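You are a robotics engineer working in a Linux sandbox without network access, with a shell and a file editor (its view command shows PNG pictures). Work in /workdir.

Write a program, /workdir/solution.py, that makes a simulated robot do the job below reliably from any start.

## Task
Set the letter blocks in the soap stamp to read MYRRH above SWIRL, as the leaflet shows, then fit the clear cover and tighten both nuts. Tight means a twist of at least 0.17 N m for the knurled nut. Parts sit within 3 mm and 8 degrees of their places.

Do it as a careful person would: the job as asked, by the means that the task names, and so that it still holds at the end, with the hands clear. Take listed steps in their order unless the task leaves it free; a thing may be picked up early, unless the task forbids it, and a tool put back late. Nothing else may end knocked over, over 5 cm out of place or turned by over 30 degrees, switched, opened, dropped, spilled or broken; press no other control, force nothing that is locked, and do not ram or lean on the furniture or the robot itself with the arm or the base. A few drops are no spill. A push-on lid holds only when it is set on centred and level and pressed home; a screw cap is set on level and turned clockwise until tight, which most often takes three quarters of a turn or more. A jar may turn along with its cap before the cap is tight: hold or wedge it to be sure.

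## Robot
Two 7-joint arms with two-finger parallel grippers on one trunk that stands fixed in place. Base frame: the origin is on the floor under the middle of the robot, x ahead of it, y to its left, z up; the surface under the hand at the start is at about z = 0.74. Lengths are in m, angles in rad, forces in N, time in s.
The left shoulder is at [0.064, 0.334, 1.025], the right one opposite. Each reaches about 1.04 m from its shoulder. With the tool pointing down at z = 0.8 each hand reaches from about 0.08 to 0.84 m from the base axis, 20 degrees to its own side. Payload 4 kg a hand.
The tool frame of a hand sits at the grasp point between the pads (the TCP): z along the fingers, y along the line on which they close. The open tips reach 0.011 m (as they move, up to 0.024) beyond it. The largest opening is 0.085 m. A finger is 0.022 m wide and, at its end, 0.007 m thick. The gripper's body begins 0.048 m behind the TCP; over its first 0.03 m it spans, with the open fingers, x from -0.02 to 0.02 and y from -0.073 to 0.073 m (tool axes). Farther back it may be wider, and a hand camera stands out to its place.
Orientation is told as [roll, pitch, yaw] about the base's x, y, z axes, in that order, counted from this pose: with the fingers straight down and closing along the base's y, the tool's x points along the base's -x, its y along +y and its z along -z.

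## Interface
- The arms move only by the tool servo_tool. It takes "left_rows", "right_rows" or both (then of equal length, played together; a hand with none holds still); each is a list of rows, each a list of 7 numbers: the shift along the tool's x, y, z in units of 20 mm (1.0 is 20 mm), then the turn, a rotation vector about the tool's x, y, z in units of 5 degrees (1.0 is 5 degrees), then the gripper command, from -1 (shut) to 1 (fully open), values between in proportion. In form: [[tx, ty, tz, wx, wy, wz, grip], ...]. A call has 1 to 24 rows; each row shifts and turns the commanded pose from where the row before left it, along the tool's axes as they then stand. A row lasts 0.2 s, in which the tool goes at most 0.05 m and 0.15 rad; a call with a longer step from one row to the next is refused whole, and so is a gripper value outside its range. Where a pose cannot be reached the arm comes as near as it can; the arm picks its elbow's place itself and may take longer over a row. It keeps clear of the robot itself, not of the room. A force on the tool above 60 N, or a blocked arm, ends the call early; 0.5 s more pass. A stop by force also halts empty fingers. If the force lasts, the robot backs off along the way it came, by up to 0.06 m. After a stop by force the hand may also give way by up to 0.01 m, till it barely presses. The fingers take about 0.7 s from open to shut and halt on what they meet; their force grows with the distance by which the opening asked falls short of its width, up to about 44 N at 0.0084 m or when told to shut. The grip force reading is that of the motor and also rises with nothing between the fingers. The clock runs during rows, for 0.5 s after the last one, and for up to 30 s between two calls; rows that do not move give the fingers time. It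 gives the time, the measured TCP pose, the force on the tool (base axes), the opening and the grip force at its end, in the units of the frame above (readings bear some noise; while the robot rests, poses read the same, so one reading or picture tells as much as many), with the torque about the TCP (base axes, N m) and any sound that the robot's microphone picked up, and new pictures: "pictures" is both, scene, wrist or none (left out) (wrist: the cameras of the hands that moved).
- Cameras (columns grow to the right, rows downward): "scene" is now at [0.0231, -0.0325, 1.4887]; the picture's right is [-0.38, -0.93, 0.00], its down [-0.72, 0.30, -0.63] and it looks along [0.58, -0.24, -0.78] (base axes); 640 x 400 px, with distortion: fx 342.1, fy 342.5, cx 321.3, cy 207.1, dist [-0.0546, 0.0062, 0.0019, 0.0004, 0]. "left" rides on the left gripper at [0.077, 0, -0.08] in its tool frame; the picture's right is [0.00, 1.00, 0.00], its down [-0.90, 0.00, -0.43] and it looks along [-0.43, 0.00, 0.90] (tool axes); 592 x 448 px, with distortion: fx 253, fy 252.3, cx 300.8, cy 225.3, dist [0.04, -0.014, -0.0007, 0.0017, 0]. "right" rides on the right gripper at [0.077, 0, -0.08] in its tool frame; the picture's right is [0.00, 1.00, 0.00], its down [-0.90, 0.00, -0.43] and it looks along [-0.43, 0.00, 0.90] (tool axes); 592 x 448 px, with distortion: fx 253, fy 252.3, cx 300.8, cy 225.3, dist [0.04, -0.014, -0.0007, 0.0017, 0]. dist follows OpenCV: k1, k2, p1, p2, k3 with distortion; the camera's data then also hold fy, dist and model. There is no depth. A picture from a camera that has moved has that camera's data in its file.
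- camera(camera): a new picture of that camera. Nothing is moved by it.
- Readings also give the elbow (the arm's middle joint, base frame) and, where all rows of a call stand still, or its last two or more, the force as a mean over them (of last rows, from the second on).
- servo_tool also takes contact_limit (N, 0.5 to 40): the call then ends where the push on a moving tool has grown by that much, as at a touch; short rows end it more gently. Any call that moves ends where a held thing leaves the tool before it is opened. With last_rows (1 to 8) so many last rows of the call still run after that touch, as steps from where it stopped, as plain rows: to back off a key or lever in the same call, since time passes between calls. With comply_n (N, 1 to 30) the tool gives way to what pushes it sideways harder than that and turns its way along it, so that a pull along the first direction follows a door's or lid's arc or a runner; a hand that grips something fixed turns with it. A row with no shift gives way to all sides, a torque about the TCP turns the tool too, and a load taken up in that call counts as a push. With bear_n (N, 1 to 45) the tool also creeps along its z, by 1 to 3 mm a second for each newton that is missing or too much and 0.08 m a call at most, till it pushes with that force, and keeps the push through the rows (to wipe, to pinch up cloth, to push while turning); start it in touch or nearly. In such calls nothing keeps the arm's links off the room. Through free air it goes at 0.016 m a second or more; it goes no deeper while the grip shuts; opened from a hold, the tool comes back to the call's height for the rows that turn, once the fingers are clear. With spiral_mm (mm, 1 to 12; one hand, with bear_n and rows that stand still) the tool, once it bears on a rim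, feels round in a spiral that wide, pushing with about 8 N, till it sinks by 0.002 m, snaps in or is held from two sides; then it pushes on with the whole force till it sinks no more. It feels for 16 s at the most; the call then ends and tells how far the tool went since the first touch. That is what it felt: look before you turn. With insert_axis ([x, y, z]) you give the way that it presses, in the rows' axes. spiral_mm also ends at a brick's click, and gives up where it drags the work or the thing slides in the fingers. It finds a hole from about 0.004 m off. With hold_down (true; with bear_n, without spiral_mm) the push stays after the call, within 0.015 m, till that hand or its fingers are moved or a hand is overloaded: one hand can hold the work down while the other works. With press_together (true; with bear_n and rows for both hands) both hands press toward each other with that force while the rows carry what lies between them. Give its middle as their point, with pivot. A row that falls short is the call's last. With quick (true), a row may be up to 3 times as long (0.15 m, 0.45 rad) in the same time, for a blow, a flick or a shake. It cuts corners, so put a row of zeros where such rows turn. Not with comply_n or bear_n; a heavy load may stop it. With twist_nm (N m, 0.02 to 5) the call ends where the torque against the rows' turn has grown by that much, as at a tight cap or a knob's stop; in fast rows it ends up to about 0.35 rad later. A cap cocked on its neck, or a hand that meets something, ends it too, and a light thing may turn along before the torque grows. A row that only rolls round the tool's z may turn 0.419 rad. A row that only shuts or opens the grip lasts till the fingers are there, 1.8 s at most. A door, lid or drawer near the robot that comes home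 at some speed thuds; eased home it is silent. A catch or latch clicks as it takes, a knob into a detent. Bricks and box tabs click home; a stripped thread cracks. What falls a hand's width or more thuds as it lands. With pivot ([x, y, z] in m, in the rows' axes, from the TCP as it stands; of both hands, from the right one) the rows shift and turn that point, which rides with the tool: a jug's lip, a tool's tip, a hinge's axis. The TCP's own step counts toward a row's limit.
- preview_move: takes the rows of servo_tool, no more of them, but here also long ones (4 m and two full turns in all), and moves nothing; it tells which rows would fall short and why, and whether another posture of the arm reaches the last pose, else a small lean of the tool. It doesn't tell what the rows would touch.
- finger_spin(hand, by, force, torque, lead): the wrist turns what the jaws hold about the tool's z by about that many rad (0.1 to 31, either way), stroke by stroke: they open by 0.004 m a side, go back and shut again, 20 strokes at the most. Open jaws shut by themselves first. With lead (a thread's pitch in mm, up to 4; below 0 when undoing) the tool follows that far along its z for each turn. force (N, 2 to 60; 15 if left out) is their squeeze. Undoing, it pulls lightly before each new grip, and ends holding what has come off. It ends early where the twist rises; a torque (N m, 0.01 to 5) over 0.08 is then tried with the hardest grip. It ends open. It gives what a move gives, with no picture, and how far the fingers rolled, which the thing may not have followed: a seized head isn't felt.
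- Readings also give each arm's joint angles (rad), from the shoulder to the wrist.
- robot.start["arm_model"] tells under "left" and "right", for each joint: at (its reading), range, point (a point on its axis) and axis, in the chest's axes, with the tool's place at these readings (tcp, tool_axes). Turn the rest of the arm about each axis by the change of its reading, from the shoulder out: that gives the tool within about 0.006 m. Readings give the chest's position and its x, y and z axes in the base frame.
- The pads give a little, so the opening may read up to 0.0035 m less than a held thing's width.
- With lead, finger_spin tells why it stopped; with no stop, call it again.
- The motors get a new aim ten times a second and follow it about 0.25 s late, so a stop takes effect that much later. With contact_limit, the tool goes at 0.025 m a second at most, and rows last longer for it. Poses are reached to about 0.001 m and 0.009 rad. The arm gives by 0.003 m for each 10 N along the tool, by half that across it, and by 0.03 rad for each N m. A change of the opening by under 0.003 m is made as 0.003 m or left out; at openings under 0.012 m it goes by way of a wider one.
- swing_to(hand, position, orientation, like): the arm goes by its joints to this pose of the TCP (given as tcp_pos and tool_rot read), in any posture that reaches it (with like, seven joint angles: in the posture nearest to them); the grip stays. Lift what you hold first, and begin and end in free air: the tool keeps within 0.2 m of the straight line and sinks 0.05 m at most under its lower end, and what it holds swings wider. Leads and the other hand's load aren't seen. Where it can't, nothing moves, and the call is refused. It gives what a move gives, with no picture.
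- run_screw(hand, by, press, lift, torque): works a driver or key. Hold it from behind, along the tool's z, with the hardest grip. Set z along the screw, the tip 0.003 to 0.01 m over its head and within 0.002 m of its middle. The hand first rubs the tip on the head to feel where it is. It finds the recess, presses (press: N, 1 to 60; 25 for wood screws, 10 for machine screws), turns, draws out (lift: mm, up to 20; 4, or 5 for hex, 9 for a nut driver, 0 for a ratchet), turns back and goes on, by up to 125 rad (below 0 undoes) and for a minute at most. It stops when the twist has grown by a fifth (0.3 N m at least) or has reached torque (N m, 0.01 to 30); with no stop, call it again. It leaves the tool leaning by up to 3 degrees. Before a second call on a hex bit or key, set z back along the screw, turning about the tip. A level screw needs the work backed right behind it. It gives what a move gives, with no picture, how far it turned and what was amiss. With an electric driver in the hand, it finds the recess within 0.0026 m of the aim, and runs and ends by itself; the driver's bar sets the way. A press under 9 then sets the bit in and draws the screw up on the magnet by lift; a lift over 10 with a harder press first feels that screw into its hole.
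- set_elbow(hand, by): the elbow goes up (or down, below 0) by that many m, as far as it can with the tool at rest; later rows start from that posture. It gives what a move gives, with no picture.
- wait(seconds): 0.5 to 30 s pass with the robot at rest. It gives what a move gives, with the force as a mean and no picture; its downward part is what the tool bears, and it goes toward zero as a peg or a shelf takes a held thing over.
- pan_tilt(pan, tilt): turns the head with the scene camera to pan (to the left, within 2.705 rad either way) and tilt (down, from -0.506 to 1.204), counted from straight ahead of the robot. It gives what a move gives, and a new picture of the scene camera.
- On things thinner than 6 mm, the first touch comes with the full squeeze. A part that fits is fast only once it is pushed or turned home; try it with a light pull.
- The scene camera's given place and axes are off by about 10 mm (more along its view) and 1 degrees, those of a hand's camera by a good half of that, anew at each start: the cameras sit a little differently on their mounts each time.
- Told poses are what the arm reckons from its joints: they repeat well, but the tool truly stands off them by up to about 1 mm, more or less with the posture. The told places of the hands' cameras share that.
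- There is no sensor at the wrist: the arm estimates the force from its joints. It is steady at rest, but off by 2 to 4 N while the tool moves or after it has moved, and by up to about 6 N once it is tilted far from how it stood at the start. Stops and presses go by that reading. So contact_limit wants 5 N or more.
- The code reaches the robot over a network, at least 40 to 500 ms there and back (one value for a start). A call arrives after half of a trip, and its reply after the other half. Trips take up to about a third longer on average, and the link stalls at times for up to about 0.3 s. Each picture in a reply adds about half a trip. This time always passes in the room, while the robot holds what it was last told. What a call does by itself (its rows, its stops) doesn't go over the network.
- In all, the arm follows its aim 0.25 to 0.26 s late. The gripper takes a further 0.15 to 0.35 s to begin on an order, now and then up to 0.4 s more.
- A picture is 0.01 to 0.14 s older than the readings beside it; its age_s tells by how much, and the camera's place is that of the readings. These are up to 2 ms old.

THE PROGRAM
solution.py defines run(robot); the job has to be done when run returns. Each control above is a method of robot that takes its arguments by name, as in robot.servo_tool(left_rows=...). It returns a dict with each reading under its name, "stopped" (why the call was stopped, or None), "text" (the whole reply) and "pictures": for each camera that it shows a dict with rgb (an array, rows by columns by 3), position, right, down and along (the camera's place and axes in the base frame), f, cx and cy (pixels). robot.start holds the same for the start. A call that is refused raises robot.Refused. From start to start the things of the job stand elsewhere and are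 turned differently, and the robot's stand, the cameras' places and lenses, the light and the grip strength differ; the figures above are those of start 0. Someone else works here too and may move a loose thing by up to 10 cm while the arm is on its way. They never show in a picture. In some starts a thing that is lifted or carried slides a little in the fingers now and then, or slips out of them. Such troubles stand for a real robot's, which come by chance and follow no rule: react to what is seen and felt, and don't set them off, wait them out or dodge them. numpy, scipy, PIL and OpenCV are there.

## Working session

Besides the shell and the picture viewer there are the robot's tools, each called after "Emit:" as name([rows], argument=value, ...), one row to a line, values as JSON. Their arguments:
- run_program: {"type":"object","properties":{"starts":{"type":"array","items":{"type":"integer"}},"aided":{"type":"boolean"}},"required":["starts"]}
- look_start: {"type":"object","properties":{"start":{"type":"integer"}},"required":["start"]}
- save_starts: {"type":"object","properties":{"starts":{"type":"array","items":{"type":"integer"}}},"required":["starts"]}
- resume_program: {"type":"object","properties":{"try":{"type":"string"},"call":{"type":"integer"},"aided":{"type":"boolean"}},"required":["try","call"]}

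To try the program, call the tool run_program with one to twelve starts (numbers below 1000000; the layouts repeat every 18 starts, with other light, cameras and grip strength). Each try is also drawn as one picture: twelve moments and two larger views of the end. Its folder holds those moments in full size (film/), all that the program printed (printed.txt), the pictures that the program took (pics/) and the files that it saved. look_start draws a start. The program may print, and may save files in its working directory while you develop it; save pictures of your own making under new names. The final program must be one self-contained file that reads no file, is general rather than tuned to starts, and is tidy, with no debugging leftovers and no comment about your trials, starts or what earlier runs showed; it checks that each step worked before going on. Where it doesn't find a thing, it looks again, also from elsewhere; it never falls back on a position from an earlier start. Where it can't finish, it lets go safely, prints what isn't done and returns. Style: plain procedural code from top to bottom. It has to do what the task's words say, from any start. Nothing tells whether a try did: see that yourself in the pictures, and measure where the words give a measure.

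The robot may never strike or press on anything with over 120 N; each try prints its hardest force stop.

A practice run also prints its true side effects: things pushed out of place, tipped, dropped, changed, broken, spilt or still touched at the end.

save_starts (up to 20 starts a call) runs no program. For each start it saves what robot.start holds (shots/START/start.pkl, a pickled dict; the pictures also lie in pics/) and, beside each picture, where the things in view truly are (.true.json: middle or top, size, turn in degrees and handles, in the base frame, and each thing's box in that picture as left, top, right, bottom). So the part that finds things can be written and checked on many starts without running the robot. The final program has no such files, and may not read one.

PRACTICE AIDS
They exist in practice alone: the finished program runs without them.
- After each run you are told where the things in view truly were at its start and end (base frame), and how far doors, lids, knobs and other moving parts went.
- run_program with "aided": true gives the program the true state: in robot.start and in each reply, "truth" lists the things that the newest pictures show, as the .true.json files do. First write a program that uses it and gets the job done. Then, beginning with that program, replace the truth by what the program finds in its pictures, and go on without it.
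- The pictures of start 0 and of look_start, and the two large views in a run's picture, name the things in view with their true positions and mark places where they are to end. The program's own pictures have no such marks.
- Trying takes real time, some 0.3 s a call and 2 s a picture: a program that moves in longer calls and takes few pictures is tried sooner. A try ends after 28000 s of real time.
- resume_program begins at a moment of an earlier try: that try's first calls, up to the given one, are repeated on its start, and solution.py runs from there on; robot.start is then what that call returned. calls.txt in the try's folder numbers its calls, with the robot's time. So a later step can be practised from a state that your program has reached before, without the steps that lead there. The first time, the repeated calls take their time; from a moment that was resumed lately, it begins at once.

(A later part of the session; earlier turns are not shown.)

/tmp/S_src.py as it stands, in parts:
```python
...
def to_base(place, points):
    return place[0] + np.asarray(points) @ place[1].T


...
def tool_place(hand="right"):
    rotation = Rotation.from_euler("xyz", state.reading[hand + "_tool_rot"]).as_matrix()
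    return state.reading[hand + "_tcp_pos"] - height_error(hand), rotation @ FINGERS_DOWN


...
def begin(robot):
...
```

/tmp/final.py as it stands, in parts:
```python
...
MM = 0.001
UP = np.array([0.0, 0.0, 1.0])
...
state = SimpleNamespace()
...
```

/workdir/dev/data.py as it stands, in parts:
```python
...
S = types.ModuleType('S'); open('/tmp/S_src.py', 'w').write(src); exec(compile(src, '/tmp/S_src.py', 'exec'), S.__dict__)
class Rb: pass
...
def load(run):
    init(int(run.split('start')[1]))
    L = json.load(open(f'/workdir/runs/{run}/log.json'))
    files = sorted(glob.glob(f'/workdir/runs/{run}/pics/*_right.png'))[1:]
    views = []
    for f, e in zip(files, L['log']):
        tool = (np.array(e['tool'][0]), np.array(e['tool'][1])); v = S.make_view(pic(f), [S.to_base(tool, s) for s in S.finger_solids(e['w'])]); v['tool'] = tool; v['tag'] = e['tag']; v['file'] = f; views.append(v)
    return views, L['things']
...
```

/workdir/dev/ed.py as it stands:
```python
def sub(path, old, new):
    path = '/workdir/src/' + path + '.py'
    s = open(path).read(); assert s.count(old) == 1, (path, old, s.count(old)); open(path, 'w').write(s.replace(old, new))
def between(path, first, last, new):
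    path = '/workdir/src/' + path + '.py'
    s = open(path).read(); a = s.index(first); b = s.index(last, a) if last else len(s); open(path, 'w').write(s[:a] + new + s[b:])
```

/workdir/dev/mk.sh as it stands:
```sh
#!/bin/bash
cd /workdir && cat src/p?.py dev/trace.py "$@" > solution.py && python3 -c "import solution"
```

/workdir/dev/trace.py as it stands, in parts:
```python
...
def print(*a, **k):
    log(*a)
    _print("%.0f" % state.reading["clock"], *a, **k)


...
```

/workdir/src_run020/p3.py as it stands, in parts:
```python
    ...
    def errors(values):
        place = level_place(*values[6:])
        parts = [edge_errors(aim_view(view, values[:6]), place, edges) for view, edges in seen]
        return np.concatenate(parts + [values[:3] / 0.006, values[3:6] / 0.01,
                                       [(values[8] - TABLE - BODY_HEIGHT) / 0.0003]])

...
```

```bash
cd /workdir/dev; cat > e60.py <<'E'
from ed import sub, between
sub('p3', '''    """The shift that brings the camera's told positions in line with the tool's; it may also sit off along its view."""
    shifts = np.vstack([np.c_[np.eye(3), view["told"][1][:, 2]] for view in views])''',
'''    """The shift that brings the camera's told positions in line with the tool's, but for what turns with the hand."""
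    shifts = np.vstack([np.c_[np.eye(3), view["told"][1]] for view in views])''')
sub('p1', '''    """By how much the hand's position reads too high. This is known only for the right hand."""
    return UP * (state.errors[6] if hand == "right" else 0.0)''',
'''    """By how much the hand's position reads too high, as far as that is plausible. Known only for the right hand."""
    return UP * (np.clip(state.errors[6], 0, 3 * MM) if hand == "right" else 0.0)''')
E
python3 e60.py; grep -n "errors\[6\]\|height_error" ../src/*.py; cd ..; python3 dev/final.py; ls shots | wc -l; cat dev/lv.py
```

```text
../src/p1.py:177:def height_error(hand="right"):
../src/p1.py:179:    return UP * (np.clip(state.errors[6], 0, 3 * MM) if hand == "right" else 0.0)
../src/p1.py:184:    return state.reading[hand + "_tcp_pos"] - height_error(hand), rotation @ FINGERS_DOWN
../src/p1.py:341:        reply = state.robot.swing_to(hand=hand, position=(place[0] + height_error(hand)).tolist(),
../src/p2.py:7:    return {**view, "position": position + state.camera_offset + axes @ errors[:3] - errors[6] * UP,
../src/p2.py:37:    return {**make_view(picture, blinds), "mount": to_base(tool_place(), CAMERA_MOUNT) + height_error()}
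2033 lines
82
import sys, json, glob, numpy as np, cv2
from PIL import Image
sys.path.insert(0, '/workdir')
def pic(path):
    d = json.load(open(path[:-4] + '.json'))
    d['rgb'] = np.array(Image.open(path).convert('RGB'))
    return d
def view_of(S, path, width=0.037):
    d = pic(path)
    A = np.stack([d['right'], d['down'], d['along']], 1)
    C = np.array([[0, 1, 0], [-0.9, 0, -0.43], [-0.43, 0, 0.9]]).T
    C = S.Rotation.from_matrix(C).as_matrix()
    R = S.Rotation.from_matrix(A @ C.T).as_matrix()
    tool = (np.array(d['position']) - R @ [0.077, 0, -0.08], R)
    return S.make_view(d, tool, width)
```

Emit:
save_starts(starts=[4000,4001,4002,4003,4004,4005,4006,4007,4008,4009,4010,4011,4012,4013,4014,4015,4016,4017,4018,4019])

```text
shots/4000: start.pkl, pics/000_scene.true.json, pics/000_right.true.json, pics/000_left.true.json
shots/4001: start.pkl, pics/000_scene.true.json, pics/000_right.true.json, pics/000_left.true.json
shots/4002: start.pkl, pics/000_scene.true.json, pics/000_right.true.json, pics/000_left.true.json
shots/4003: start.pkl, pics/000_scene.true.json, pics/000_right.true.json, pics/000_left.true.json
shots/4004: start.pkl, pics/000_scene.true.json, pics/000_right.true.json, pics/000_left.true.json
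shots/4005: start.pkl, pics/000_scene.true.json, pics/000_right.true.json, pics/000_left.true.json
shots/4006: start.pkl, pics/000_scene.true.json, pics/000_right.true.json, pics/000_left.true.json
shots/4007: start.pkl, pics/000_scene.true.json, pics/000_right.true.json, pics/000_left.true.json
shots/4008: start.pkl, pics/000_scene.true.json, pics/000_right.true.json, pics/000_left.true.json
shots/4009: start.pkl, pics/000_scene.true.json, pics/000_right.true.json, pics/000_left.true.json
shots/4010: start.pkl, pics/000_scene.true.json, pics/000_right.true.json, pics/000_left.true.json
shots/4011: start.pkl, pics/000_scene.true.json, pics/000_right.true.json, pics/000_left.true.json
shots/4012: start.pkl, pics/000_scene.true.json, pics/000_right.true.json, pics/000_left.true.json
shots/4013: start.pkl, pics/000_scene.true.json, pics/000_right.true.json, pics/000_left.true.json
shots/4014: start.pkl, pics/000_scene.true.json, pics/000_right.true.json, pics/000_left.true.json
shots/4015: start.pkl, pics/000_scene.true.json, pics/000_right.true.json, pics/000_left.true.json
shots/4016: start.pkl, pics/000_scene.true.json, pics/000_right.true.json, pics/000_left.true.json
shots/4017: start.pkl, pics/000_scene.true.json, pics/000_right.true.json, pics/000_left.true.json
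shots/4018: start.pkl, pics/000_scene.true.json, pics/000_right.true.json, pics/000_left.true.json
shots/4019: start.pkl, pics/000_scene.true.json, pics/000_right.true.json, pics/000_left.true.json
```

Emit:
save_starts(starts=[4020,4021,4022,4023,4024,4025,4026,4027,4028,4029,4030,4031,4032,4033,4034,4035,4036,4037,4038,4039])

```text
shots/4020: start.pkl, pics/000_scene.true.json, pics/000_right.true.json, pics/000_left.true.json
shots/4021: start.pkl, pics/000_scene.true.json, pics/000_right.true.json, pics/000_left.true.json
shots/4022: start.pkl, pics/000_scene.true.json, pics/000_right.true.json, pics/000_left.true.json
shots/4023: start.pkl, pics/000_scene.true.json, pics/000_right.true.json, pics/000_left.true.json
shots/4024: start.pkl, pics/000_scene.true.json, pics/000_right.true.json, pics/000_left.true.json
shots/4025: start.pkl, pics/000_scene.true.json, pics/000_right.true.json, pics/000_left.true.json
shots/4026: start.pkl, pics/000_scene.true.json, pics/000_right.true.json, pics/000_left.true.json
shots/4027: start.pkl, pics/000_scene.true.json, pics/000_right.true.json, pics/000_left.true.json
shots/4028: start.pkl, pics/000_scene.true.json, pics/000_right.true.json, pics/000_left.true.json
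shots/4029: start.pkl, pics/000_scene.true.json, pics/000_right.true.json, pics/000_left.true.json
shots/4030: start.pkl, pics/000_scene.true.json, pics/000_right.true.json, pics/000_left.true.json
shots/4031: start.pkl, pics/000_scene.true.json, pics/000_right.true.json, pics/000_left.true.json
shots/4032: start.pkl, pics/000_scene.true.json, pics/000_right.true.json, pics/000_left.true.json
shots/4033: start.pkl, pics/000_scene.true.json, pics/000_right.true.json, pics/000_left.true.json
shots/4034: start.pkl, pics/000_scene.true.json, pics/000_right.true.json, pics/000_left.true.json
shots/4035: start.pkl, pics/000_scene.true.json, pics/000_right.true.json, pics/000_left.true.json
shots/4036: start.pkl, pics/000_scene.true.json, pics/000_right.true.json, pics/000_left.true.json
shots/4037: start.pkl, pics/000_scene.true.json, pics/000_right.true.json, pics/000_left.true.json
shots/4038: start.pkl, pics/000_scene.true.json, pics/000_right.true.json, pics/000_left.true.json
shots/4039: start.pkl, pics/000_scene.true.json, pics/000_right.true.json, pics/000_left.true.json
```

Emit:
save_starts(starts=[4040,4041,4042,4043,4044,4045,4046,4047,4048,4049,4050,4051,4052,4053,4054,4055,4056,4057,4058,4059])

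```text
shots/4040: start.pkl, pics/000_scene.true.json, pics/000_right.true.json, pics/000_left.true.json
shots/4041: start.pkl, pics/000_scene.true.json, pics/000_right.true.json, pics/000_left.true.json
shots/4042: start.pkl, pics/000_scene.true.json, pics/000_right.true.json, pics/000_left.true.json
shots/4043: start.pkl, pics/000_scene.true.json, pics/000_right.true.json, pics/000_left.true.json
shots/4044: start.pkl, pics/000_scene.true.json, pics/000_right.true.json, pics/000_left.true.json
shots/4045: start.pkl, pics/000_scene.true.json, pics/000_right.true.json, pics/000_left.true.json
shots/4046: start.pkl, pics/000_scene.true.json, pics/000_right.true.json, pics/000_left.true.json
shots/4047: start.pkl, pics/000_scene.true.json, pics/000_right.true.json, pics/000_left.true.json
shots/4048: start.pkl, pics/000_scene.true.json, pics/000_right.true.json, pics/000_left.true.json
shots/4049: start.pkl, pics/000_scene.true.json, pics/000_right.true.json, pics/000_left.true.json
shots/4050: start.pkl, pics/000_scene.true.json, pics/000_right.true.json, pics/000_left.true.json
shots/4051: start.pkl, pics/000_scene.true.json, pics/000_right.true.json, pics/000_left.true.json
shots/4052: start.pkl, pics/000_scene.true.json, pics/000_right.true.json, pics/000_left.true.json
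shots/4053: start.pkl, pics/000_scene.true.json, pics/000_right.true.json, pics/000_left.true.json
shots/4054: start.pkl, pics/000_scene.true.json, pics/000_right.true.json, pics/000_left.true.json
shots/4055: start.pkl, pics/000_scene.true.json, pics/000_right.true.json, pics/000_left.true.json
shots/4056: start.pkl, pics/000_scene.true.json, pics/000_right.true.json, pics/000_left.true.json
shots/4057: start.pkl, pics/000_scene.true.json, pics/000_right.true.json, pics/000_left.true.json
shots/4058: start.pkl, pics/000_scene.true.json, pics/000_right.true.json, pics/000_left.true.json
shots/4059: start.pkl, pics/000_scene.true.json, pics/000_right.true.json, pics/000_left.true.json
```

Emit:
save_starts(starts=[4060,4061,4062,4063,4064,4065,4066,4067,4068,4069,4070,4071,4072,4073,4074,4075,4076,4077,4078,4079])

```text
shots/4060: start.pkl, pics/000_scene.true.json, pics/000_right.true.json, pics/000_left.true.json
shots/4061: start.pkl, pics/000_scene.true.json, pics/000_right.true.json, pics/000_left.true.json
shots/4062: start.pkl, pics/000_scene.true.json, pics/000_right.true.json, pics/000_left.true.json
shots/4063: start.pkl, pics/000_scene.true.json, pics/000_right.true.json, pics/000_left.true.json
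shots/4064: start.pkl, pics/000_scene.true.json, pics/000_right.true.json, pics/000_left.true.json
shots/4065: start.pkl, pics/000_scene.true.json, pics/000_right.true.json, pics/000_left.true.json
shots/4066: start.pkl, pics/000_scene.true.json, pics/000_right.true.json, pics/000_left.true.json
shots/4067: start.pkl, pics/000_scene.true.json, pics/000_right.true.json, pics/000_left.true.json
shots/4068: start.pkl, pics/000_scene.true.json, pics/000_right.true.json, pics/000_left.true.json
shots/4069: start.pkl, pics/000_scene.true.json, pics/000_right.true.json, pics/000_left.true.json
shots/4070: start.pkl, pics/000_scene.true.json, pics/000_right.true.json, pics/000_left.true.json
shots/4071: start.pkl, pics/000_scene.true.json, pics/000_right.true.json, pics/000_left.true.json
shots/4072: start.pkl, pics/000_scene.true.json, pics/000_right.true.json, pics/000_left.true.json
shots/4073: start.pkl, pics/000_scene.true.json, pics/000_right.true.json, pics/000_left.true.json
shots/4074: start.pkl, pics/000_scene.true.json, pics/000_right.true.json, pics/000_left.true.json
shots/4075: start.pkl, pics/000_scene.true.json, pics/000_right.true.json, pics/000_left.true.json
shots/4076: start.pkl, pics/000_scene.true.json, pics/000_right.true.json, pics/000_left.true.json
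shots/4077: start.pkl, pics/000_scene.true.json, pics/000_right.true.json, pics/000_left.true.json
shots/4078: start.pkl, pics/000_scene.true.json, pics/000_right.true.json, pics/000_left.true.json
shots/4079: start.pkl, pics/000_scene.true.json, pics/000_right.true.json, pics/000_left.true.json
```

```bash
cd /workdir/dev; cat > t93.py <<'E'
from data import *
np.set_printoptions(linewidth=200, suppress=True, precision=1)
rows = []
for d in glob.glob('/workdir/shots/*'):
    k = int(d.split('/')[-1]); st = pickle.load(open(d + '/start.pkl', 'rb'))
    r = Rb(); r.start = st; S.begin(r)
    p = st['pictures']['right']; tool = S.tool_place()
    gap = (np.array(p['position']) - S.to_base(tool, S.CAMERA_MOUNT)) @ tool[1] * 1e3
    rgb = p['rgb'].astype(np.float32); g = rgb.mean(2)
    mid = rgb[40:200, 150:450].reshape(-1, 3); light = mid.mean(1); grey = np.ptp(mid, axis=1) < 0.25 * light
    col = np.median(mid[grey], 0) if grey.any() else np.median(mid, 0)
    noise = np.median(np.abs(cv2.Laplacian(g, cv2.CV_32F)))
    rows.append((k, gap, col, noise, (g > 250).mean(), p['f']))
def show(title, key, n=6):
    print(title)
    for r in sorted(rows, key=key)[:n]: print('  ', r[0], r[0] % 18, r[1], r[2], '%.1f %.3f' % (r[3], r[4]), r[5])
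show('gap', lambda r: -np.linalg.norm(r[1] - [0, 0, 1.3]), 14)
show('bright', lambda r: -r[2].mean()); show('dark', lambda r: r[2].mean()); show('noise', lambda r: -r[3] / r[2].mean())
show('warm', lambda r: -r[2][0] / r[2][2], 3); show('cold', lambda r: r[2][0] / r[2][2], 3); show('f', lambda r: r[5], 2); show('f', lambda r: -r[5], 2)
E
python3 t93.py
```

```text
gap
   4041 9 [-2.5  0.8  7.4] [143. 142. 144.] 1.7 0.000 253.0
   2031 15 [-3.1  0.2  5.5] [190. 180. 175.] 3.3 0.014 253.0
   32 14 [-1.9  1.4  5.7] [165. 158. 147.] 2.0 0.000 253.0
   4005 9 [-2.9  0.6  5.2] [141. 147. 147.] 1.7 0.004 253.0
   4027 13 [-2.9 -0.4  4.9] [174. 178. 172.] 5.0 0.016 253.0
   4001 5 [-0.3 -0.9  4.5] [142. 135. 128.] 2.0 0.000 253.0
   1 1 [ 0.2 -0.5  3.9] [167. 164. 160.] 3.3 0.002 253.0
   4039 7 [ 2.2 -0.6  1.9] [152. 147. 135.] 2.3 0.000 253.0
   4012 16 [-2.  -0.1  1.6] [152. 149. 147.] 3.0 0.003 253.0
   2005 7 [0.9 1.7 1.8] [156. 153. 147.] 2.0 0.000 253.0
   4023 9 [-1.8 -0.1  1.9] [130. 122. 114.] 2.7 0.000 253.0
   2056 4 [-1.7  0.5  2. ] [201. 206. 201.] 3.3 0.071 253.0
   2057 5 [-1.  -1.5  1.9] [147. 137. 128.] 2.0 0.000 253.0
   4046 14 [-0.3  1.6  1.9] [138. 135. 127.] 3.3 0.000 253.0
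bright
   2056 4 [-1.7  0.5  2. ] [201. 206. 201.] 3.3 0.071 253.0
   2030 14 [ 0.1 -1.   1.4] [194. 196. 195.] 4.7 0.020 253.0
   4037 5 [ 1.  -1.   1.3] [197. 183. 174.] 2.3 0.016 253.0
   2031 15 [-3.1  0.2  5.5] [190. 180. 175.] 3.3 0.014 253.0
   2039 5 [-0.4 -1.3  1.5] [190. 182. 172.] 2.3 0.001 253.0
   2047 13 [0.5 1.5 1.4] [193. 179. 166.] 5.0 0.026 253.0
dark
   4055 5 [1.4 0.3 1.7] [82. 76. 74.] 3.3 0.000 253.0
   2049 15 [-0.3  1.3  1.9] [104.  98.  93.] 1.7 0.000 253.0
   6 6 [-0.8 -0.7  1.4] [104. 105. 101.] 4.3 0.000 253.0
   4006 10 [-1.2 -0.7  1.2] [112. 104. 102.] 1.7 0.016 253.0
   4066 16 [-0.6  0.8  1.4] [115. 105. 100.] 3.3 0.000 253.0
   2042 8 [ 0.5 -0.8  0.9] [112. 108. 106.] 1.7 0.000 253.0
noise
   4055 5 [1.4 0.3 1.7] [82. 76. 74.] 3.3 0.000 253.0
   6 6 [-0.8 -0.7  1.4] [104. 105. 101.] 4.3 0.000 253.0
   2024 8 [-1.2 -0.4  1.6] [120. 115. 104.] 4.3 0.000 253.0
   3 3 [-0.6 -1.3  1.8] [133. 133. 126.] 5.0 0.000 253.0
   2003 5 [1.  0.7 1.8] [118. 121. 115.] 4.3 0.000 253.0
   4079 11 [ 1.4 -0.6  1.9] [135. 140. 139.] 5.0 0.000 253.0
warm
   4018 4 [-0.8 -0.5  1.1] [161. 138. 120.] 3.0 0.000 253.0
   2045 11 [0.4 1.4 1.6] [140. 124. 112.] 3.3 0.000 253.0
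   4043 11 [-1.   0.1  1.2] [136. 122. 109.] 3.7 0.000 253.0
cold
   2032 16 [0.1 0.9 1.2] [148. 158. 161.] 1.7 0.003 253.0
   4071 3 [0.5 1.5 1.7] [153. 159. 165.] 2.0 0.027 253.0
   4045 13 [-0.7 -1.   1.4] [149. 154. 157.] 2.0 0.019 253.0
f
   4068 0 [-1.2 -0.3  1.5] [173. 164. 156.] 4.3 0.013 253.0
   4022 8 [-0.5 -0.8  1.3] [166. 166. 160.] 3.7 0.011 253.0
f
   4068 0 [-1.2 -0.3  1.5] [173. 164. 156.] 4.3 0.013 253.0
   4022 8 [-0.5 -0.8  1.3] [166. 166. 160.] 3.7 0.011 253.0
```

```bash
cd /workdir; cp solution.py dev/clean_057.py; dev/mk.sh; cat dev/sumr.py
```

```text
"""sumr.py NNN: the unusual lines of the traces of a run"""
import sys, glob, re
for d in sorted(glob.glob(f'/workdir/runs/{sys.argv[1]}_start*'), key=lambda d: int(d.split('start')[-1])):
    L = open(d + '/trace.txt').read().splitlines()
    print('==', d.split('/')[-1], 'spirals', sum(' spiral ' in l for l in L), 'high', sum('high carry' in l for l in L), 'put_downs', sum('>put_down' in l for l in L))
    for l in L:
        if any(w in l for w in ('Trying', 'LEANT', 'STOPPED', 'SOUND', 'Not done', '>rescue', '>raise_up', '>unscrew', 'refused', '>search', 'While', 'SWING', 'ELBOW', 'travel with')):
            print('  ', l[:190])
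        if ' things ' in l and not l.split('things ')[1].startswith('HILMRRRSWY') or ' things ' in l and l.count('upright') != 3 or ' things ' in l and l.count('(') != 3:
            print('  ', l[:190])
```

Emit:
run_program(starts=[311,4041,4005,4027,4039,2056,4055,4018,2030,2047,4071,2049])

```text
start 311: the program ran to its end; ended at 1175 s after 344 calls; force stops 0; side effects: none; picture: runs/061_start311/film.png
truly, at the start (base frame, m): stamp body middle [0.617, -0.432, 0.768], turned -21.0 degrees; letter m block middle [0.5, -0.124, 0.754], turned 118.0 degrees; letter y block middle [0.478, -0.671, 0.754], turned 57.0 degrees; letter r block middle [0.782, -0.546, 0.754], turned -7.0 degrees; letter r block middle [0.751, -0.375, 0.754], turned -14.0 degrees; letter h block middle [0.726, -0.268, 0.754], turned -163.0 degrees; letter s block middle [0.565, -0.749, 0.754], turned 135.0 degrees; letter w block middle [0.703, -0.755, 0.754], turned 6.0 degrees; letter i block middle [0.768, -0.284, 0.754], turned 131.0 degrees; letter r block middle [0.445, -0.362, 0.754], turned -34.0 degrees; letter l block middle [0.609, -0.041, 0.754], turned 79.0 degrees; stamp cover middle [0.426, -0.221, 0.755], turned -25.0 degrees; knurled nut middle [0.555, -0.035, 0.748], turned -35.0 degrees; knurled nut middle [0.451, -0.552, 0.748], turned -102.0 degrees; spacer ring middle [0.541, 0.013, 0.745], turned -90.0 degrees; spacer ring middle [0.546, 0.07, 0.745], turned -90.0 degrees
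truly, at the end (base frame, m): stamp body middle [0.386, -0.221, 0.768], turned 90.0 degrees; letter m block middle [0.404, -0.188, 0.76], turned -90.0 degrees; letter y block middle [0.404, -0.204, 0.76], turned -90.0 degrees; letter r block middle [0.368, -0.237, 0.76], turned -90.0 degrees; letter r block middle [0.404, -0.22, 0.76], turned -90.0 degrees; letter h block middle [0.403, -0.254, 0.76], turned -90.0 degrees; letter s block middle [0.368, -0.188, 0.76], turned -90.0 degrees; letter w block middle [0.368, -0.204, 0.76], turned -90.0 degrees; letter i block middle [0.368, -0.22, 0.76], turned -90.0 degrees; letter r block middle [0.403, -0.237, 0.76], turned -90.0 degrees; letter l block middle [0.368, -0.253, 0.76], turned -90.0 degrees; stamp cover middle [0.386, -0.221, 0.79], turned 90.0 degrees; knurled nut middle [0.386, -0.163, 0.791], turned -35.0 degrees; knurled nut middle [0.385, -0.279, 0.791], turned 70.0 degrees; dish slat middle [0.558, 0.42, 0.744], turned -88.0 degrees; letter t block middle [0.61, -0.536, 0.759], turned -90.0 degrees
252 Trying again to set S in socket 6: the fingers did not close on the part as they should.
1167 Done: the stamp reads MYRRH above SWIRL, the cover is on and both nuts are tight.

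start 4041: the program ran to its end; ended at 1325 s after 365 calls; force stops 0; side effects: none; picture: runs/061_start4041/film.png
truly, at the start (base frame, m): stamp body middle [0.368, -0.115, 0.768], turned -113.0 degrees; letter m block middle [0.6, -0.271, 0.754], turned 94.0 degrees; letter r block middle [0.65, -0.197, 0.754], turned 169.0 degrees; letter r block middle [0.545, -0.185, 0.754], turned 163.0 degrees; letter h block middle [0.427, 0.026, 0.754], turned 77.0 degrees; letter s block middle [0.555, -0.312, 0.754], turned -68.0 degrees; letter w block middle [0.707, -0.521, 0.754], turned 127.0 degrees; letter i block middle [0.673, -0.277, 0.754], turned -32.0 degrees; letter r block middle [0.389, -0.582, 0.754], turned 105.0 degrees; letter l block middle [0.477, -0.061, 0.754], turned -67.0 degrees; stamp cover middle [0.391, -0.411, 0.755], turned -105.0 degrees; knurled nut middle [0.587, -0.221, 0.748], turned 117.0 degrees; knurled nut middle [0.469, -0.22, 0.748], turned -69.0 degrees; letter n block middle [0.56, -0.068, 0.759], turned -90.0 degrees; letter e block middle [0.616, -0.022, 0.759], turned -90.0 degrees; letter o block middle [0.56, -0.114, 0.759], turned -90.0 degrees
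truly, at the end (base frame, m): stamp body middle [0.385, -0.22, 0.768], turned 90.0 degrees; letter m block middle [0.403, -0.188, 0.76], turned -90.0 degrees; letter y block middle [0.403, -0.204, 0.76], turned -90.0 degrees; letter r block middle [0.404, -0.237, 0.76], turned -90.0 degrees; letter r block middle [0.403, -0.221, 0.76], turned -90.0 degrees; letter h block middle [0.404, -0.254, 0.76], turned -90.0 degrees; letter s block middle [0.368, -0.187, 0.76], turned -90.0 degrees; letter w block middle [0.368, -0.204, 0.76], turned -90.0 degrees; letter i block middle [0.367, -0.221, 0.76], turned -90.0 degrees; letter r block middle [0.368, -0.237, 0.76], turned -90.0 degrees; letter l block middle [0.368, -0.253, 0.76], turned -90.0 degrees; stamp cover middle [0.386, -0.221, 0.79], turned 90.0 degrees; knurled nut middle [0.386, -0.278, 0.791], turned -86.0 degrees; knurled nut middle [0.385, -0.162, 0.791], turned 101.0 degrees; spacer ring middle [0.496, 0.22, 0.745], turned -90.0 degrees; letter u block middle [0.56, -0.432, 0.759], turned -90.0 degrees
306 Trying again to set W in socket 7: the fingers did not close on the part as they should.
600 Trying again to tighten nut 1: the nut did not come tight on the cover.
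1317 Done: the stamp reads MYRRH above SWIRL, the cover is on and both nuts are tight.

start 4005: the program ran to its end; ended at 1244 s after 357 calls; force stops 0; side effects: none; picture: runs/061_start4005/film.png
truly, at the start (base frame, m): stamp body middle [0.368, -0.115, 0.768], turned -113.0 degrees; letter m block middle [0.6, -0.272, 0.754], turned 94.0 degrees; letter y block middle [0.566, -0.627, 0.754], turned 127.0 degrees; letter r block middle [0.65, -0.197, 0.754], turned 169.0 degrees; letter r block middle [0.545, -0.185, 0.754], turned 163.0 degrees; letter h block middle [0.427, 0.026, 0.754], turned 77.0 degrees; letter s block middle [0.554, -0.312, 0.754], turned -68.0 degrees; letter w block middle [0.707, -0.521, 0.754], turned 127.0 degrees; letter i block middle [0.673, -0.277, 0.754], turned -32.0 degrees; letter r block middle [0.389, -0.583, 0.754], turned 105.0 degrees; letter l block middle [0.477, -0.061, 0.754], turned -67.0 degrees; stamp cover middle [0.391, -0.411, 0.755], turned -105.0 degrees; knurled nut middle [0.587, -0.221, 0.748], turned 117.0 degrees; knurled nut middle [0.469, -0.22, 0.748], turned -69.0 degrees; letter u block middle [0.56, -0.432, 0.759], turned -90.0 degrees; letter t block middle [0.56, -0.386, 0.759], turned -90.0 degrees
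truly, at the end (base frame, m): stamp body middle [0.385, -0.221, 0.768], turned -90.0 degrees; letter m block middle [0.403, -0.188, 0.76], turned -90.0 degrees; letter y block middle [0.403, -0.205, 0.76], turned -90.0 degrees; letter r block middle [0.404, -0.237, 0.76], turned -90.0 degrees; letter r block middle [0.403, -0.221, 0.76], turned -90.0 degrees; letter h block middle [0.403, -0.254, 0.76], turned -90.0 degrees; letter s block middle [0.367, -0.188, 0.76], turned -90.0 degrees; letter w block middle [0.367, -0.204, 0.76], turned -90.0 degrees; letter i block middle [0.368, -0.221, 0.76], turned -90.0 degrees; letter r block middle [0.367, -0.238, 0.76], turned -90.0 degrees; letter l block middle [0.367, -0.254, 0.76], turned -90.0 degrees; stamp cover middle [0.385, -0.221, 0.79], turned -90.0 degrees; knurled nut middle [0.385, -0.279, 0.791], turned -64.0 degrees; knurled nut middle [0.385, -0.163, 0.791], turned -71.0 degrees; spacer ring middle [0.496, 0.22, 0.745], turned -90.0 degrees; letter u block middle [0.56, -0.432, 0.759], turned -90.0 degrees
235 Trying again to set H in socket 5: the part slipped out of the fingers.
387 Trying again to set S in socket 6: the part slipped out of the fingers.
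1235 Done: the stamp reads MYRRH above SWIRL, the cover is on and both nuts are tight.

start 4027: the program ran to its end; ended at 1010 s after 309 calls; force stops 0; side effects: none; picture: runs/061_start4027/film.png
truly, at the start (base frame, m): stamp body middle [0.435, -0.223, 0.768], turned -132.0 degrees; letter m block middle [0.747, -0.009, 0.754], turned -26.0 degrees; letter y block middle [0.461, -0.47, 0.754], turned 32.0 degrees; letter r block middle [0.494, -0.345, 0.754], turned 176.0 degrees; letter r block middle [0.721, -0.457, 0.754], turned -68.0 degrees; letter h block middle [0.791, -0.002, 0.754], turned -150.0 degrees; letter s block middle [0.635, -0.587, 0.754], turned -60.0 degrees; letter w block middle [0.494, -0.533, 0.754], turned -146.0 degrees; letter i block middle [0.537, -0.287, 0.754], turned 15.0 degrees; letter r block middle [0.496, -0.062, 0.754], turned -61.0 degrees; letter l block middle [0.708, -0.033, 0.754], turned -131.0 degrees; stamp cover middle [0.637, -0.245, 0.755], turned 47.0 degrees; knurled nut middle [0.421, -0.059, 0.748], turned 130.0 degrees; knurled nut middle [0.692, -0.371, 0.748], turned 115.0 degrees; letter n block middle [0.56, -0.068, 0.759], turned -90.0 degrees; letter o block middle [0.56, -0.114, 0.759], turned -90.0 degrees
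truly, at the end (base frame, m): stamp body middle [0.385, -0.219, 0.768], turned 90.0 degrees; letter m block middle [0.403, -0.187, 0.76], turned -90.0 degrees; letter y block middle [0.403, -0.203, 0.76], turned -91.0 degrees; letter r block middle [0.403, -0.219, 0.76], turned -90.0 degrees; letter r block middle [0.367, -0.235, 0.76], turned -90.0 degrees; letter h block middle [0.403, -0.252, 0.76], turned -90.0 degrees; letter s block middle [0.367, -0.186, 0.76], turned -90.0 degrees; letter w block middle [0.367, -0.203, 0.76], turned -90.0 degrees; letter i block middle [0.367, -0.219, 0.76], turned -90.0 degrees; letter r block middle [0.402, -0.236, 0.76], turned -90.0 degrees; letter l block middle [0.367, -0.252, 0.76], turned -90.0 degrees; stamp cover middle [0.385, -0.22, 0.79], turned -90.0 degrees; knurled nut middle [0.385, -0.161, 0.791], turned 133.0 degrees; knurled nut middle [0.384, -0.277, 0.791], turned -80.0 degrees; spacer ring middle [0.496, 0.22, 0.745], turned -90.0 degrees; letter u block middle [0.56, -0.432, 0.759], turned -90.0 degrees
1001 Done: the stamp reads MYRRH above SWIRL, the cover is on and both nuts are tight.

start 4039: the program ran to its end; ended at 1082 s after 312 calls; force stops 0; side effects: none; picture: runs/061_start4039/film.png
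truly, at the start (base frame, m): stamp body middle [0.538, -0.41, 0.768], turned -93.0 degrees; letter m block middle [0.412, -0.401, 0.754], turned 171.0 degrees; letter y block middle [0.364, -0.527, 0.754], turned 115.0 degrees; letter r block middle [0.684, -0.531, 0.754], turned 165.0 degrees; letter r block middle [0.621, -0.726, 0.754], turned 71.0 degrees; letter h block middle [0.541, -0.064, 0.754], turned -36.0 degrees; letter s block middle [0.447, -0.364, 0.754], turned -31.0 degrees; letter w block middle [0.618, -0.482, 0.754], turned 144.0 degrees; letter i block middle [0.407, -0.36, 0.754], turned 49.0 degrees; letter r block middle [0.627, -0.372, 0.754], turned -164.0 degrees; letter l block middle [0.477, -0.242, 0.754], turned -172.0 degrees; stamp cover middle [0.703, -0.296, 0.755], turned 76.0 degrees; knurled nut middle [0.792, -0.148, 0.748], turned 61.0 degrees; knurled nut middle [0.353, -0.589, 0.748], turned -28.0 degrees; letter u block middle [0.56, -0.582, 0.759], turned -90.0 degrees; letter t block middle [0.56, -0.536, 0.759], turned -90.0 degrees
truly, at the end (base frame, m): stamp body middle [0.386, -0.22, 0.768], turned -90.0 degrees; letter m block middle [0.404, -0.188, 0.76], turned -90.0 degrees; letter y block middle [0.404, -0.204, 0.76], turned -90.0 degrees; letter r block middle [0.404, -0.237, 0.76], turned -91.0 degrees; letter r block middle [0.368, -0.237, 0.76], turned -91.0 degrees; letter h block middle [0.404, -0.254, 0.76], turned -91.0 degrees; letter s block middle [0.368, -0.187, 0.76], turned -91.0 degrees; letter w block middle [0.368, -0.203, 0.76], turned -91.0 degrees; letter i block middle [0.368, -0.22, 0.76], turned -90.0 degrees; letter r block middle [0.404, -0.22, 0.76], turned -90.0 degrees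; letter l block middle [0.368, -0.253, 0.76], turned -91.0 degrees; stamp cover middle [0.385, -0.221, 0.79], turned 89.0 degrees; knurled nut middle [0.386, -0.278, 0.791], turned -91.0 degrees; knurled nut middle [0.386, -0.162, 0.791], turned -29.0 degrees; dish slat middle [0.508, 0.42, 0.744], turned -88.0 degrees; dowelled rail middle [0.578, 0.22, 0.799], turned -90.0 degrees
1073 Done: the stamp reads MYRRH above SWIRL, the cover is on and both nuts are tight.

start 2056: the program ran to its end; ended at 1172 s after 348 calls; force stops 0; side effects: none; picture: runs/061_start2056/film.png
truly, at the start (base frame, m): stamp body middle [0.538, -0.408, 0.768], turned -90.0 degrees; letter m block middle [0.421, -0.211, 0.754], turned -12.0 degrees; letter y block middle [0.456, -0.539, 0.754], turned -124.0 degrees; letter r block middle [0.405, -0.727, 0.754], turned -15.0 degrees; letter r block middle [0.454, -0.432, 0.754], turned -84.0 degrees; letter h block middle [0.697, -0.243, 0.754], turned -39.0 degrees; letter s block middle [0.532, -0.719, 0.749], turned -57.0 degrees; letter w block middle [0.672, -0.638, 0.754], turned -43.0 degrees; letter i block middle [0.471, -0.111, 0.754], turned -46.0 degrees; letter r block middle [0.724, -0.668, 0.754], turned -72.0 degrees; letter l block middle [0.431, -0.322, 0.754], turned -95.0 degrees; stamp cover middle [0.646, -0.403, 0.755], turned -92.0 degrees; knurled nut middle [0.634, -0.054, 0.748], turned -70.0 degrees; knurled nut middle [0.69, -0.709, 0.748], turned -101.0 degrees; spacer ring middle [0.491, 0.013, 0.745], turned -90.0 degrees; spacer ring middle [0.548, 0.018, 0.745], turned -70.0 degrees
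truly, at the end (base frame, m): stamp body middle [0.386, -0.22, 0.768], turned -90.0 degrees; letter m block middle [0.404, -0.187, 0.76], turned -90.0 degrees; letter y block middle [0.404, -0.203, 0.76], turned -90.0 degrees; letter r block middle [0.368, -0.236, 0.76], turned -90.0 degrees; letter r block middle [0.404, -0.22, 0.76], turned -90.0 degrees; letter h block middle [0.404, -0.253, 0.76], turned -90.0 degrees; letter s block middle [0.368, -0.187, 0.76], turned -90.0 degrees; letter w block middle [0.368, -0.204, 0.76], turned -90.0 degrees; letter i block middle [0.368, -0.22, 0.76], turned -90.0 degrees; letter r block middle [0.404, -0.236, 0.76], turned -90.0 degrees; letter l block middle [0.368, -0.253, 0.76], turned -90.0 degrees; stamp cover middle [0.387, -0.22, 0.79], turned -90.0 degrees; knurled nut middle [0.386, -0.162, 0.791], turned -73.0 degrees; knurled nut middle [0.386, -0.278, 0.791], turned -167.0 degrees; dish slat middle [0.508, 0.42, 0.744], turned -87.0 degrees; letter t block middle [0.551, -0.532, 0.759], turned -93.0 degrees
1164 Done: the stamp reads MYRRH above SWIRL, the cover is on and both nuts are tight.

start 4055: the program ran to its end; ended at 1143 s after 331 calls; force stops 0; side effects: none; picture: runs/061_start4055/film.png
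truly, at the start (base frame, m): stamp body middle [0.617, -0.432, 0.768], turned -21.0 degrees; letter m block middle [0.5, -0.124, 0.754], turned 118.0 degrees; letter y block middle [0.478, -0.67, 0.754], turned 57.0 degrees; letter r block middle [0.782, -0.545, 0.754], turned -7.0 degrees; letter r block middle [0.751, -0.375, 0.754], turned -14.0 degrees; letter h block middle [0.726, -0.268, 0.754], turned -163.0 degrees; letter s block middle [0.565, -0.749, 0.754], turned 135.0 degrees; letter w block middle [0.703, -0.754, 0.754], turned 6.0 degrees; letter i block middle [0.768, -0.284, 0.754], turned 131.0 degrees; letter r block middle [0.445, -0.362, 0.754], turned -34.0 degrees; letter l block middle [0.609, -0.041, 0.754], turned 79.0 degrees; stamp cover middle [0.426, -0.221, 0.755], turned -25.0 degrees; knurled nut middle [0.555, -0.035, 0.748], turned -34.0 degrees; knurled nut middle [0.451, -0.552, 0.748], turned -102.0 degrees; spacer ring middle [0.541, 0.013, 0.745], turned -90.0 degrees; letter a block middle [0.666, -0.126, 0.759], turned -90.0 degrees
truly, at the end (base frame, m): stamp body middle [0.385, -0.221, 0.768], turned 90.0 degrees; letter m block middle [0.403, -0.189, 0.76], turned -90.0 degrees; letter y block middle [0.402, -0.205, 0.76], turned -90.0 degrees; letter r block middle [0.366, -0.238, 0.76], turned -90.0 degrees; letter r block middle [0.402, -0.221, 0.76], turned -90.0 degrees; letter h block middle [0.403, -0.254, 0.76], turned -90.0 degrees; letter s block middle [0.366, -0.189, 0.76], turned -90.0 degrees; letter w block middle [0.367, -0.205, 0.76], turned -90.0 degrees; letter i block middle [0.367, -0.221, 0.76], turned -90.0 degrees; letter r block middle [0.403, -0.238, 0.76], turned -90.0 degrees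; letter l block middle [0.366, -0.254, 0.76], turned -90.0 degrees; stamp cover middle [0.385, -0.222, 0.79], turned 90.0 degrees; knurled nut middle [0.384, -0.163, 0.791], turned -35.0 degrees; knurled nut middle [0.385, -0.279, 0.791], turned 79.0 degrees; dish slat middle [0.558, 0.42, 0.744], turned -87.0 degrees; letter t block middle [0.61, -0.536, 0.759], turned -90.0 degrees
1134 Done: the stamp reads MYRRH above SWIRL, the cover is on and both nuts are tight.

start 4018: the program ran to its end; ended at 449 s after 207 calls; force stops 0; side effects: none; picture: runs/061_start4018/film.png
truly, at the start (base frame, m): stamp body middle [0.538, -0.408, 0.768], turned -90.0 degrees; letter m block middle [0.421, -0.211, 0.754], turned -12.0 degrees; letter y block middle [0.456, -0.539, 0.754], turned -124.0 degrees; letter r block middle [0.405, -0.727, 0.754], turned -15.0 degrees; letter r block middle [0.454, -0.432, 0.754], turned -84.0 degrees; letter h block middle [0.697, -0.243, 0.754], turned -39.0 degrees; letter s block middle [0.532, -0.719, 0.749], turned -57.0 degrees; letter w block middle [0.672, -0.638, 0.754], turned -43.0 degrees; letter i block middle [0.471, -0.111, 0.754], turned -46.0 degrees; letter r block middle [0.724, -0.668, 0.754], turned -72.0 degrees; letter l block middle [0.431, -0.322, 0.754], turned -95.0 degrees; stamp cover middle [0.646, -0.403, 0.755], turned -92.0 degrees; knurled nut middle [0.634, -0.054, 0.748], turned -70.0 degrees; knurled nut middle [0.689, -0.709, 0.748], turned -101.0 degrees; spacer ring middle [0.491, 0.013, 0.745], turned -90.0 degrees; spacer ring middle [0.496, 0.07, 0.745], turned -90.0 degrees
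truly, at the end (base frame, m): stamp body middle [0.538, -0.408, 0.768], turned -90.0 degrees; letter m block middle [0.421, -0.211, 0.754], turned -12.0 degrees; letter y block middle [0.456, -0.539, 0.754], turned -124.0 degrees; letter r block middle [0.405, -0.727, 0.754], turned -15.0 degrees; letter r block middle [0.454, -0.432, 0.754], turned -84.0 degrees; letter h block middle [0.697, -0.243, 0.754], turned -39.0 degrees; letter s block middle [0.532, -0.719, 0.749], turned -57.0 degrees; letter i block middle [0.471, -0.111, 0.754], turned -46.0 degrees; letter l block middle [0.431, -0.322, 0.754], turned -95.0 degrees; stamp cover middle [0.7, -0.373, 0.755], turned -92.0 degrees; knurled nut middle [0.634, -0.054, 0.748], turned -70.0 degrees; dish slat middle [0.508, 0.42, 0.744], turned -88.0 degrees; letter t block middle [0.551, -0.532, 0.759], turned -93.0 degrees; dowelled rail middle [0.578, 0.22, 0.799], turned -90.0 degrees; letter u block middle [0.548, -0.578, 0.759], turned -93.0 degrees; letter o block middle [0.56, -0.264, 0.759], turned -90.0 degrees
443 Not done, as a block was not found. Still to do: set M in socket 1, and the steps after it.

start 2030: the program ran to its end; ended at 1075 s after 349 calls; force stops 0; side effects: none; picture: runs/061_start2030/film.png
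truly, at the start (base frame, m): stamp body middle [0.486, -0.232, 0.768], turned 51.0 degrees; letter m block middle [0.511, -0.337, 0.754], turned -25.0 degrees; letter y block middle [0.548, -0.359, 0.754], turned -12.0 degrees; letter r block middle [0.535, -0.455, 0.754], turned 54.0 degrees; letter r block middle [0.788, -0.598, 0.754], turned 171.0 degrees; letter h block middle [0.72, -0.244, 0.754], turned -160.0 degrees; letter s block middle [0.521, -0.616, 0.754], turned 53.0 degrees; letter w block middle [0.739, -0.674, 0.754], turned 23.0 degrees; letter i block middle [0.674, -0.009, 0.754], turned -65.0 degrees; letter r block middle [0.508, -0.671, 0.754], turned -128.0 degrees; letter l block middle [0.719, -0.07, 0.754], turned 8.0 degrees; stamp cover middle [0.669, -0.353, 0.755], turned 144.0 degrees; knurled nut middle [0.784, -0.382, 0.748], turned 73.0 degrees; knurled nut middle [0.729, -0.542, 0.748], turned -152.0 degrees; spacer ring middle [0.541, 0.063, 0.745], turned -90.0 degrees; spacer ring middle [0.546, 0.12, 0.745], turned -90.0 degrees
truly, at the end (base frame, m): stamp body middle [0.386, -0.219, 0.768], turned 90.0 degrees; letter m block middle [0.403, -0.187, 0.76], turned -90.0 degrees; letter y block middle [0.403, -0.203, 0.76], turned -90.0 degrees; letter r block middle [0.403, -0.22, 0.76], turned -90.0 degrees; letter r block middle [0.368, -0.236, 0.76], turned -90.0 degrees; letter h block middle [0.403, -0.252, 0.76], turned -90.0 degrees; letter s block middle [0.368, -0.186, 0.76], turned -90.0 degrees; letter w block middle [0.368, -0.203, 0.76], turned -90.0 degrees; letter i block middle [0.368, -0.219, 0.76], turned -90.0 degrees; letter r block middle [0.404, -0.236, 0.76], turned -90.0 degrees; letter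 l block middle [0.368, -0.252, 0.76], turned -90.0 degrees; stamp cover middle [0.386, -0.219, 0.79], turned -90.0 degrees; knurled nut middle [0.386, -0.161, 0.791], turned 99.0 degrees; knurled nut middle [0.386, -0.277, 0.791], turned 4.0 degrees; letter t block middle [0.61, -0.486, 0.759], turned -90.0 degrees; dowelled rail middle [0.628, 0.27, 0.799], turned -90.0 degrees
114 Trying again to set Y in socket 2: the part slipped out of the fingers.
182 Trying again to set R in socket 4: the part slipped out of the fingers.
1066 Done: the stamp reads MYRRH above SWIRL, the cover is on and both nuts are tight.

start 2047: the program ran to its end; ended at 1042 s after 307 calls; force stops 0; side effects: none; picture: runs/061_start2047/film.png
truly, at the start (base frame, m): stamp body middle [0.435, -0.223, 0.768], turned -132.0 degrees; letter m block middle [0.747, -0.009, 0.754], turned -26.0 degrees; letter y block middle [0.461, -0.47, 0.754], turned 32.0 degrees; letter r block middle [0.494, -0.345, 0.754], turned 176.0 degrees; letter r block middle [0.721, -0.457, 0.754], turned -68.0 degrees; letter h block middle [0.791, -0.002, 0.754], turned -150.0 degrees; letter s block middle [0.635, -0.587, 0.754], turned -60.0 degrees; letter w block middle [0.494, -0.533, 0.754], turned -146.0 degrees; letter i block middle [0.537, -0.287, 0.754], turned 15.0 degrees; letter r block middle [0.496, -0.062, 0.754], turned -61.0 degrees; letter l block middle [0.708, -0.033, 0.754], turned -131.0 degrees; stamp cover middle [0.637, -0.245, 0.755], turned 47.0 degrees; knurled nut middle [0.421, -0.059, 0.748], turned 130.0 degrees; knurled nut middle [0.692, -0.371, 0.748], turned 115.0 degrees; letter n block middle [0.56, -0.068, 0.759], turned -90.0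 degrees; letter o block middle [0.56, -0.114, 0.759], turned -90.0 degrees
truly, at the end (base frame, m): stamp body middle [0.384, -0.218, 0.768], turned -90.0 degrees; letter m block middle [0.402, -0.186, 0.76], turned -90.0 degrees; letter y block middle [0.402, -0.202, 0.76], turned -90.0 degrees; letter r block middle [0.402, -0.219, 0.76], turned -91.0 degrees; letter r block middle [0.366, -0.234, 0.76], turned -90.0 degrees; letter h block middle [0.402, -0.252, 0.76], turned -91.0 degrees; letter s block middle [0.366, -0.185, 0.76], turned -90.0 degrees; letter w block middle [0.366, -0.202, 0.76], turned -90.0 degrees; letter i block middle [0.366, -0.218, 0.76], turned -90.0 degrees; letter r block middle [0.402, -0.235, 0.76], turned -90.0 degrees; letter l block middle [0.366, -0.251, 0.76], turned -90.0 degrees; stamp cover middle [0.384, -0.218, 0.79], turned 90.0 degrees; knurled nut middle [0.384, -0.16, 0.791], turned 128.0 degrees; knurled nut middle [0.384, -0.276, 0.791], turned -74.0 degrees; spacer ring middle [0.496, 0.22, 0.745], turned -90.0 degrees; letter u block middle [0.56, -0.432, 0.759], turned -90.0 degrees
1034 Done: the stamp reads MYRRH above SWIRL, the cover is on and both nuts are tight.

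start 4071: the program ran to its end; ended at 1035 s after 313 calls; force stops 0; side effects: none; picture: runs/061_start4071/film.png
truly, at the start (base frame, m): stamp body middle [0.478, -0.341, 0.768], turned 89.0 degrees; letter m block middle [0.711, -0.241, 0.754], turned 90.0 degrees; letter y block middle [0.677, -0.639, 0.754], turned 177.0 degrees; letter r block middle [0.45, -0.615, 0.754], turned 135.0 degrees; letter r block middle [0.711, -0.487, 0.754], turned 169.0 degrees; letter h block middle [0.467, -0.233, 0.754], turned 122.0 degrees; letter s block middle [0.736, -0.632, 0.754], turned 83.0 degrees; letter w block middle [0.427, -0.449, 0.754], turned 57.0 degrees; letter i block middle [0.698, -0.087, 0.754], turned 127.0 degrees; letter r block middle [0.386, -0.454, 0.754], turned -163.0 degrees; letter l block middle [0.372, -0.146, 0.754], turned 140.0 degrees; stamp cover middle [0.646, -0.36, 0.755], turned -88.0 degrees; knurled nut middle [0.408, -0.091, 0.748], turned 178.0 degrees; knurled nut middle [0.796, -0.586, 0.748], turned -83.0 degrees; letter u block middle [0.56, -0.532, 0.759], turned -90.0 degrees; letter t block middle [0.56, -0.486, 0.759], turned -90.0 degrees
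truly, at the end (base frame, m): stamp body middle [0.386, -0.219, 0.768], turned 90.0 degrees; letter m block middle [0.404, -0.186, 0.76], turned -90.0 degrees; letter y block middle [0.404, -0.203, 0.76], turned -90.0 degrees; letter r block middle [0.368, -0.235, 0.76], turned -90.0 degrees; letter r block middle [0.404, -0.235, 0.76], turned -90.0 degrees; letter h block middle [0.404, -0.252, 0.76], turned -90.0 degrees; letter s block middle [0.368, -0.186, 0.76], turned -90.0 degrees; letter w block middle [0.368, -0.202, 0.76], turned -90.0 degrees; letter i block middle [0.368, -0.219, 0.76], turned -90.0 degrees; letter r block middle [0.404, -0.219, 0.76], turned -90.0 degrees; letter l block middle [0.368, -0.252, 0.76], turned -90.0 degrees; stamp cover middle [0.386, -0.219, 0.79], turned -90.0 degrees; knurled nut middle [0.386, -0.161, 0.791], turned 175.0 degrees; knurled nut middle [0.386, -0.277, 0.791], turned 122.0 degrees; letter t block middle [0.56, -0.486, 0.759], turned -90.0 degrees; dowelled rail middle [0.578, 0.27, 0.799], turned -90.0 degrees
1027 Done: the stamp reads MYRRH above SWIRL, the cover is on and both nuts are tight.

start 2049: the program ran to its end; ended at 1015 s after 299 calls; force stops 0; side effects: none; picture: runs/061_start2049/film.png
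truly, at the start (base frame, m): stamp body middle [0.542, -0.356, 0.768], turned -90.0 degrees; letter m block middle [0.669, -0.123, 0.754], turned 48.0 degrees; letter y block middle [0.711, -0.476, 0.754], turned 41.0 degrees; letter r block middle [0.68, -0.523, 0.754], turned 160.0 degrees; letter r block middle [0.387, -0.523, 0.754], turned 113.0 degrees; letter h block middle [0.724, -0.257, 0.754], turned -167.0 degrees; letter s block middle [0.592, -0.716, 0.754], turned 133.0 degrees; letter w block middle [0.447, -0.271, 0.754], turned -153.0 degrees; letter i block middle [0.406, -0.252, 0.754], turned -141.0 degrees; letter r block middle [0.409, -0.307, 0.754], turned -176.0 degrees; letter l block middle [0.505, -0.204, 0.754], turned -22.0 degrees; stamp cover middle [0.65, -0.325, 0.755], turned -85.0 degrees; knurled nut middle [0.432, -0.177, 0.748], turned 157.0 degrees; knurled nut middle [0.432, -0.541, 0.748], turned -165.0 degrees; letter a block middle [0.616, -0.076, 0.759], turned -90.0 degrees; letter e block middle [0.616, -0.122, 0.759], turned -90.0 degrees
truly, at the end (base frame, m): stamp body middle [0.385, -0.221, 0.768], turned -90.0 degrees; letter m block middle [0.403, -0.188, 0.76], turned -90.0 degrees; letter y block middle [0.403, -0.205, 0.76], turned -90.0 degrees; letter r block middle [0.368, -0.238, 0.76], turned -90.0 degrees; letter r block middle [0.403, -0.238, 0.76], turned -90.0 degrees; letter h block middle [0.404, -0.254, 0.76], turned -90.0 degrees; letter s block middle [0.367, -0.188, 0.76], turned -90.0 degrees; letter w block middle [0.367, -0.205, 0.76], turned -90.0 degrees; letter i block middle [0.367, -0.221, 0.76], turned -90.0 degrees; letter r block middle [0.403, -0.221, 0.76], turned -91.0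 degrees; letter l block middle [0.367, -0.254, 0.76], turned -90.0 degrees; stamp cover middle [0.386, -0.221, 0.79], turned -90.0 degrees; knurled nut middle [0.385, -0.163, 0.791], turned 127.0 degrees; knurled nut middle [0.385, -0.279, 0.791], turned 14.0 degrees; letter t block middle [0.56, -0.486, 0.759], turned -90.0 degrees; dowelled rail middle [0.578, 0.27, 0.799], turned -90.0 degrees
189 Trying again to set R in socket 4: the fingers did not close on the part as they should.
1007 Done: the stamp reads MYRRH above SWIRL, the cover is on and both nuts are tight.
```

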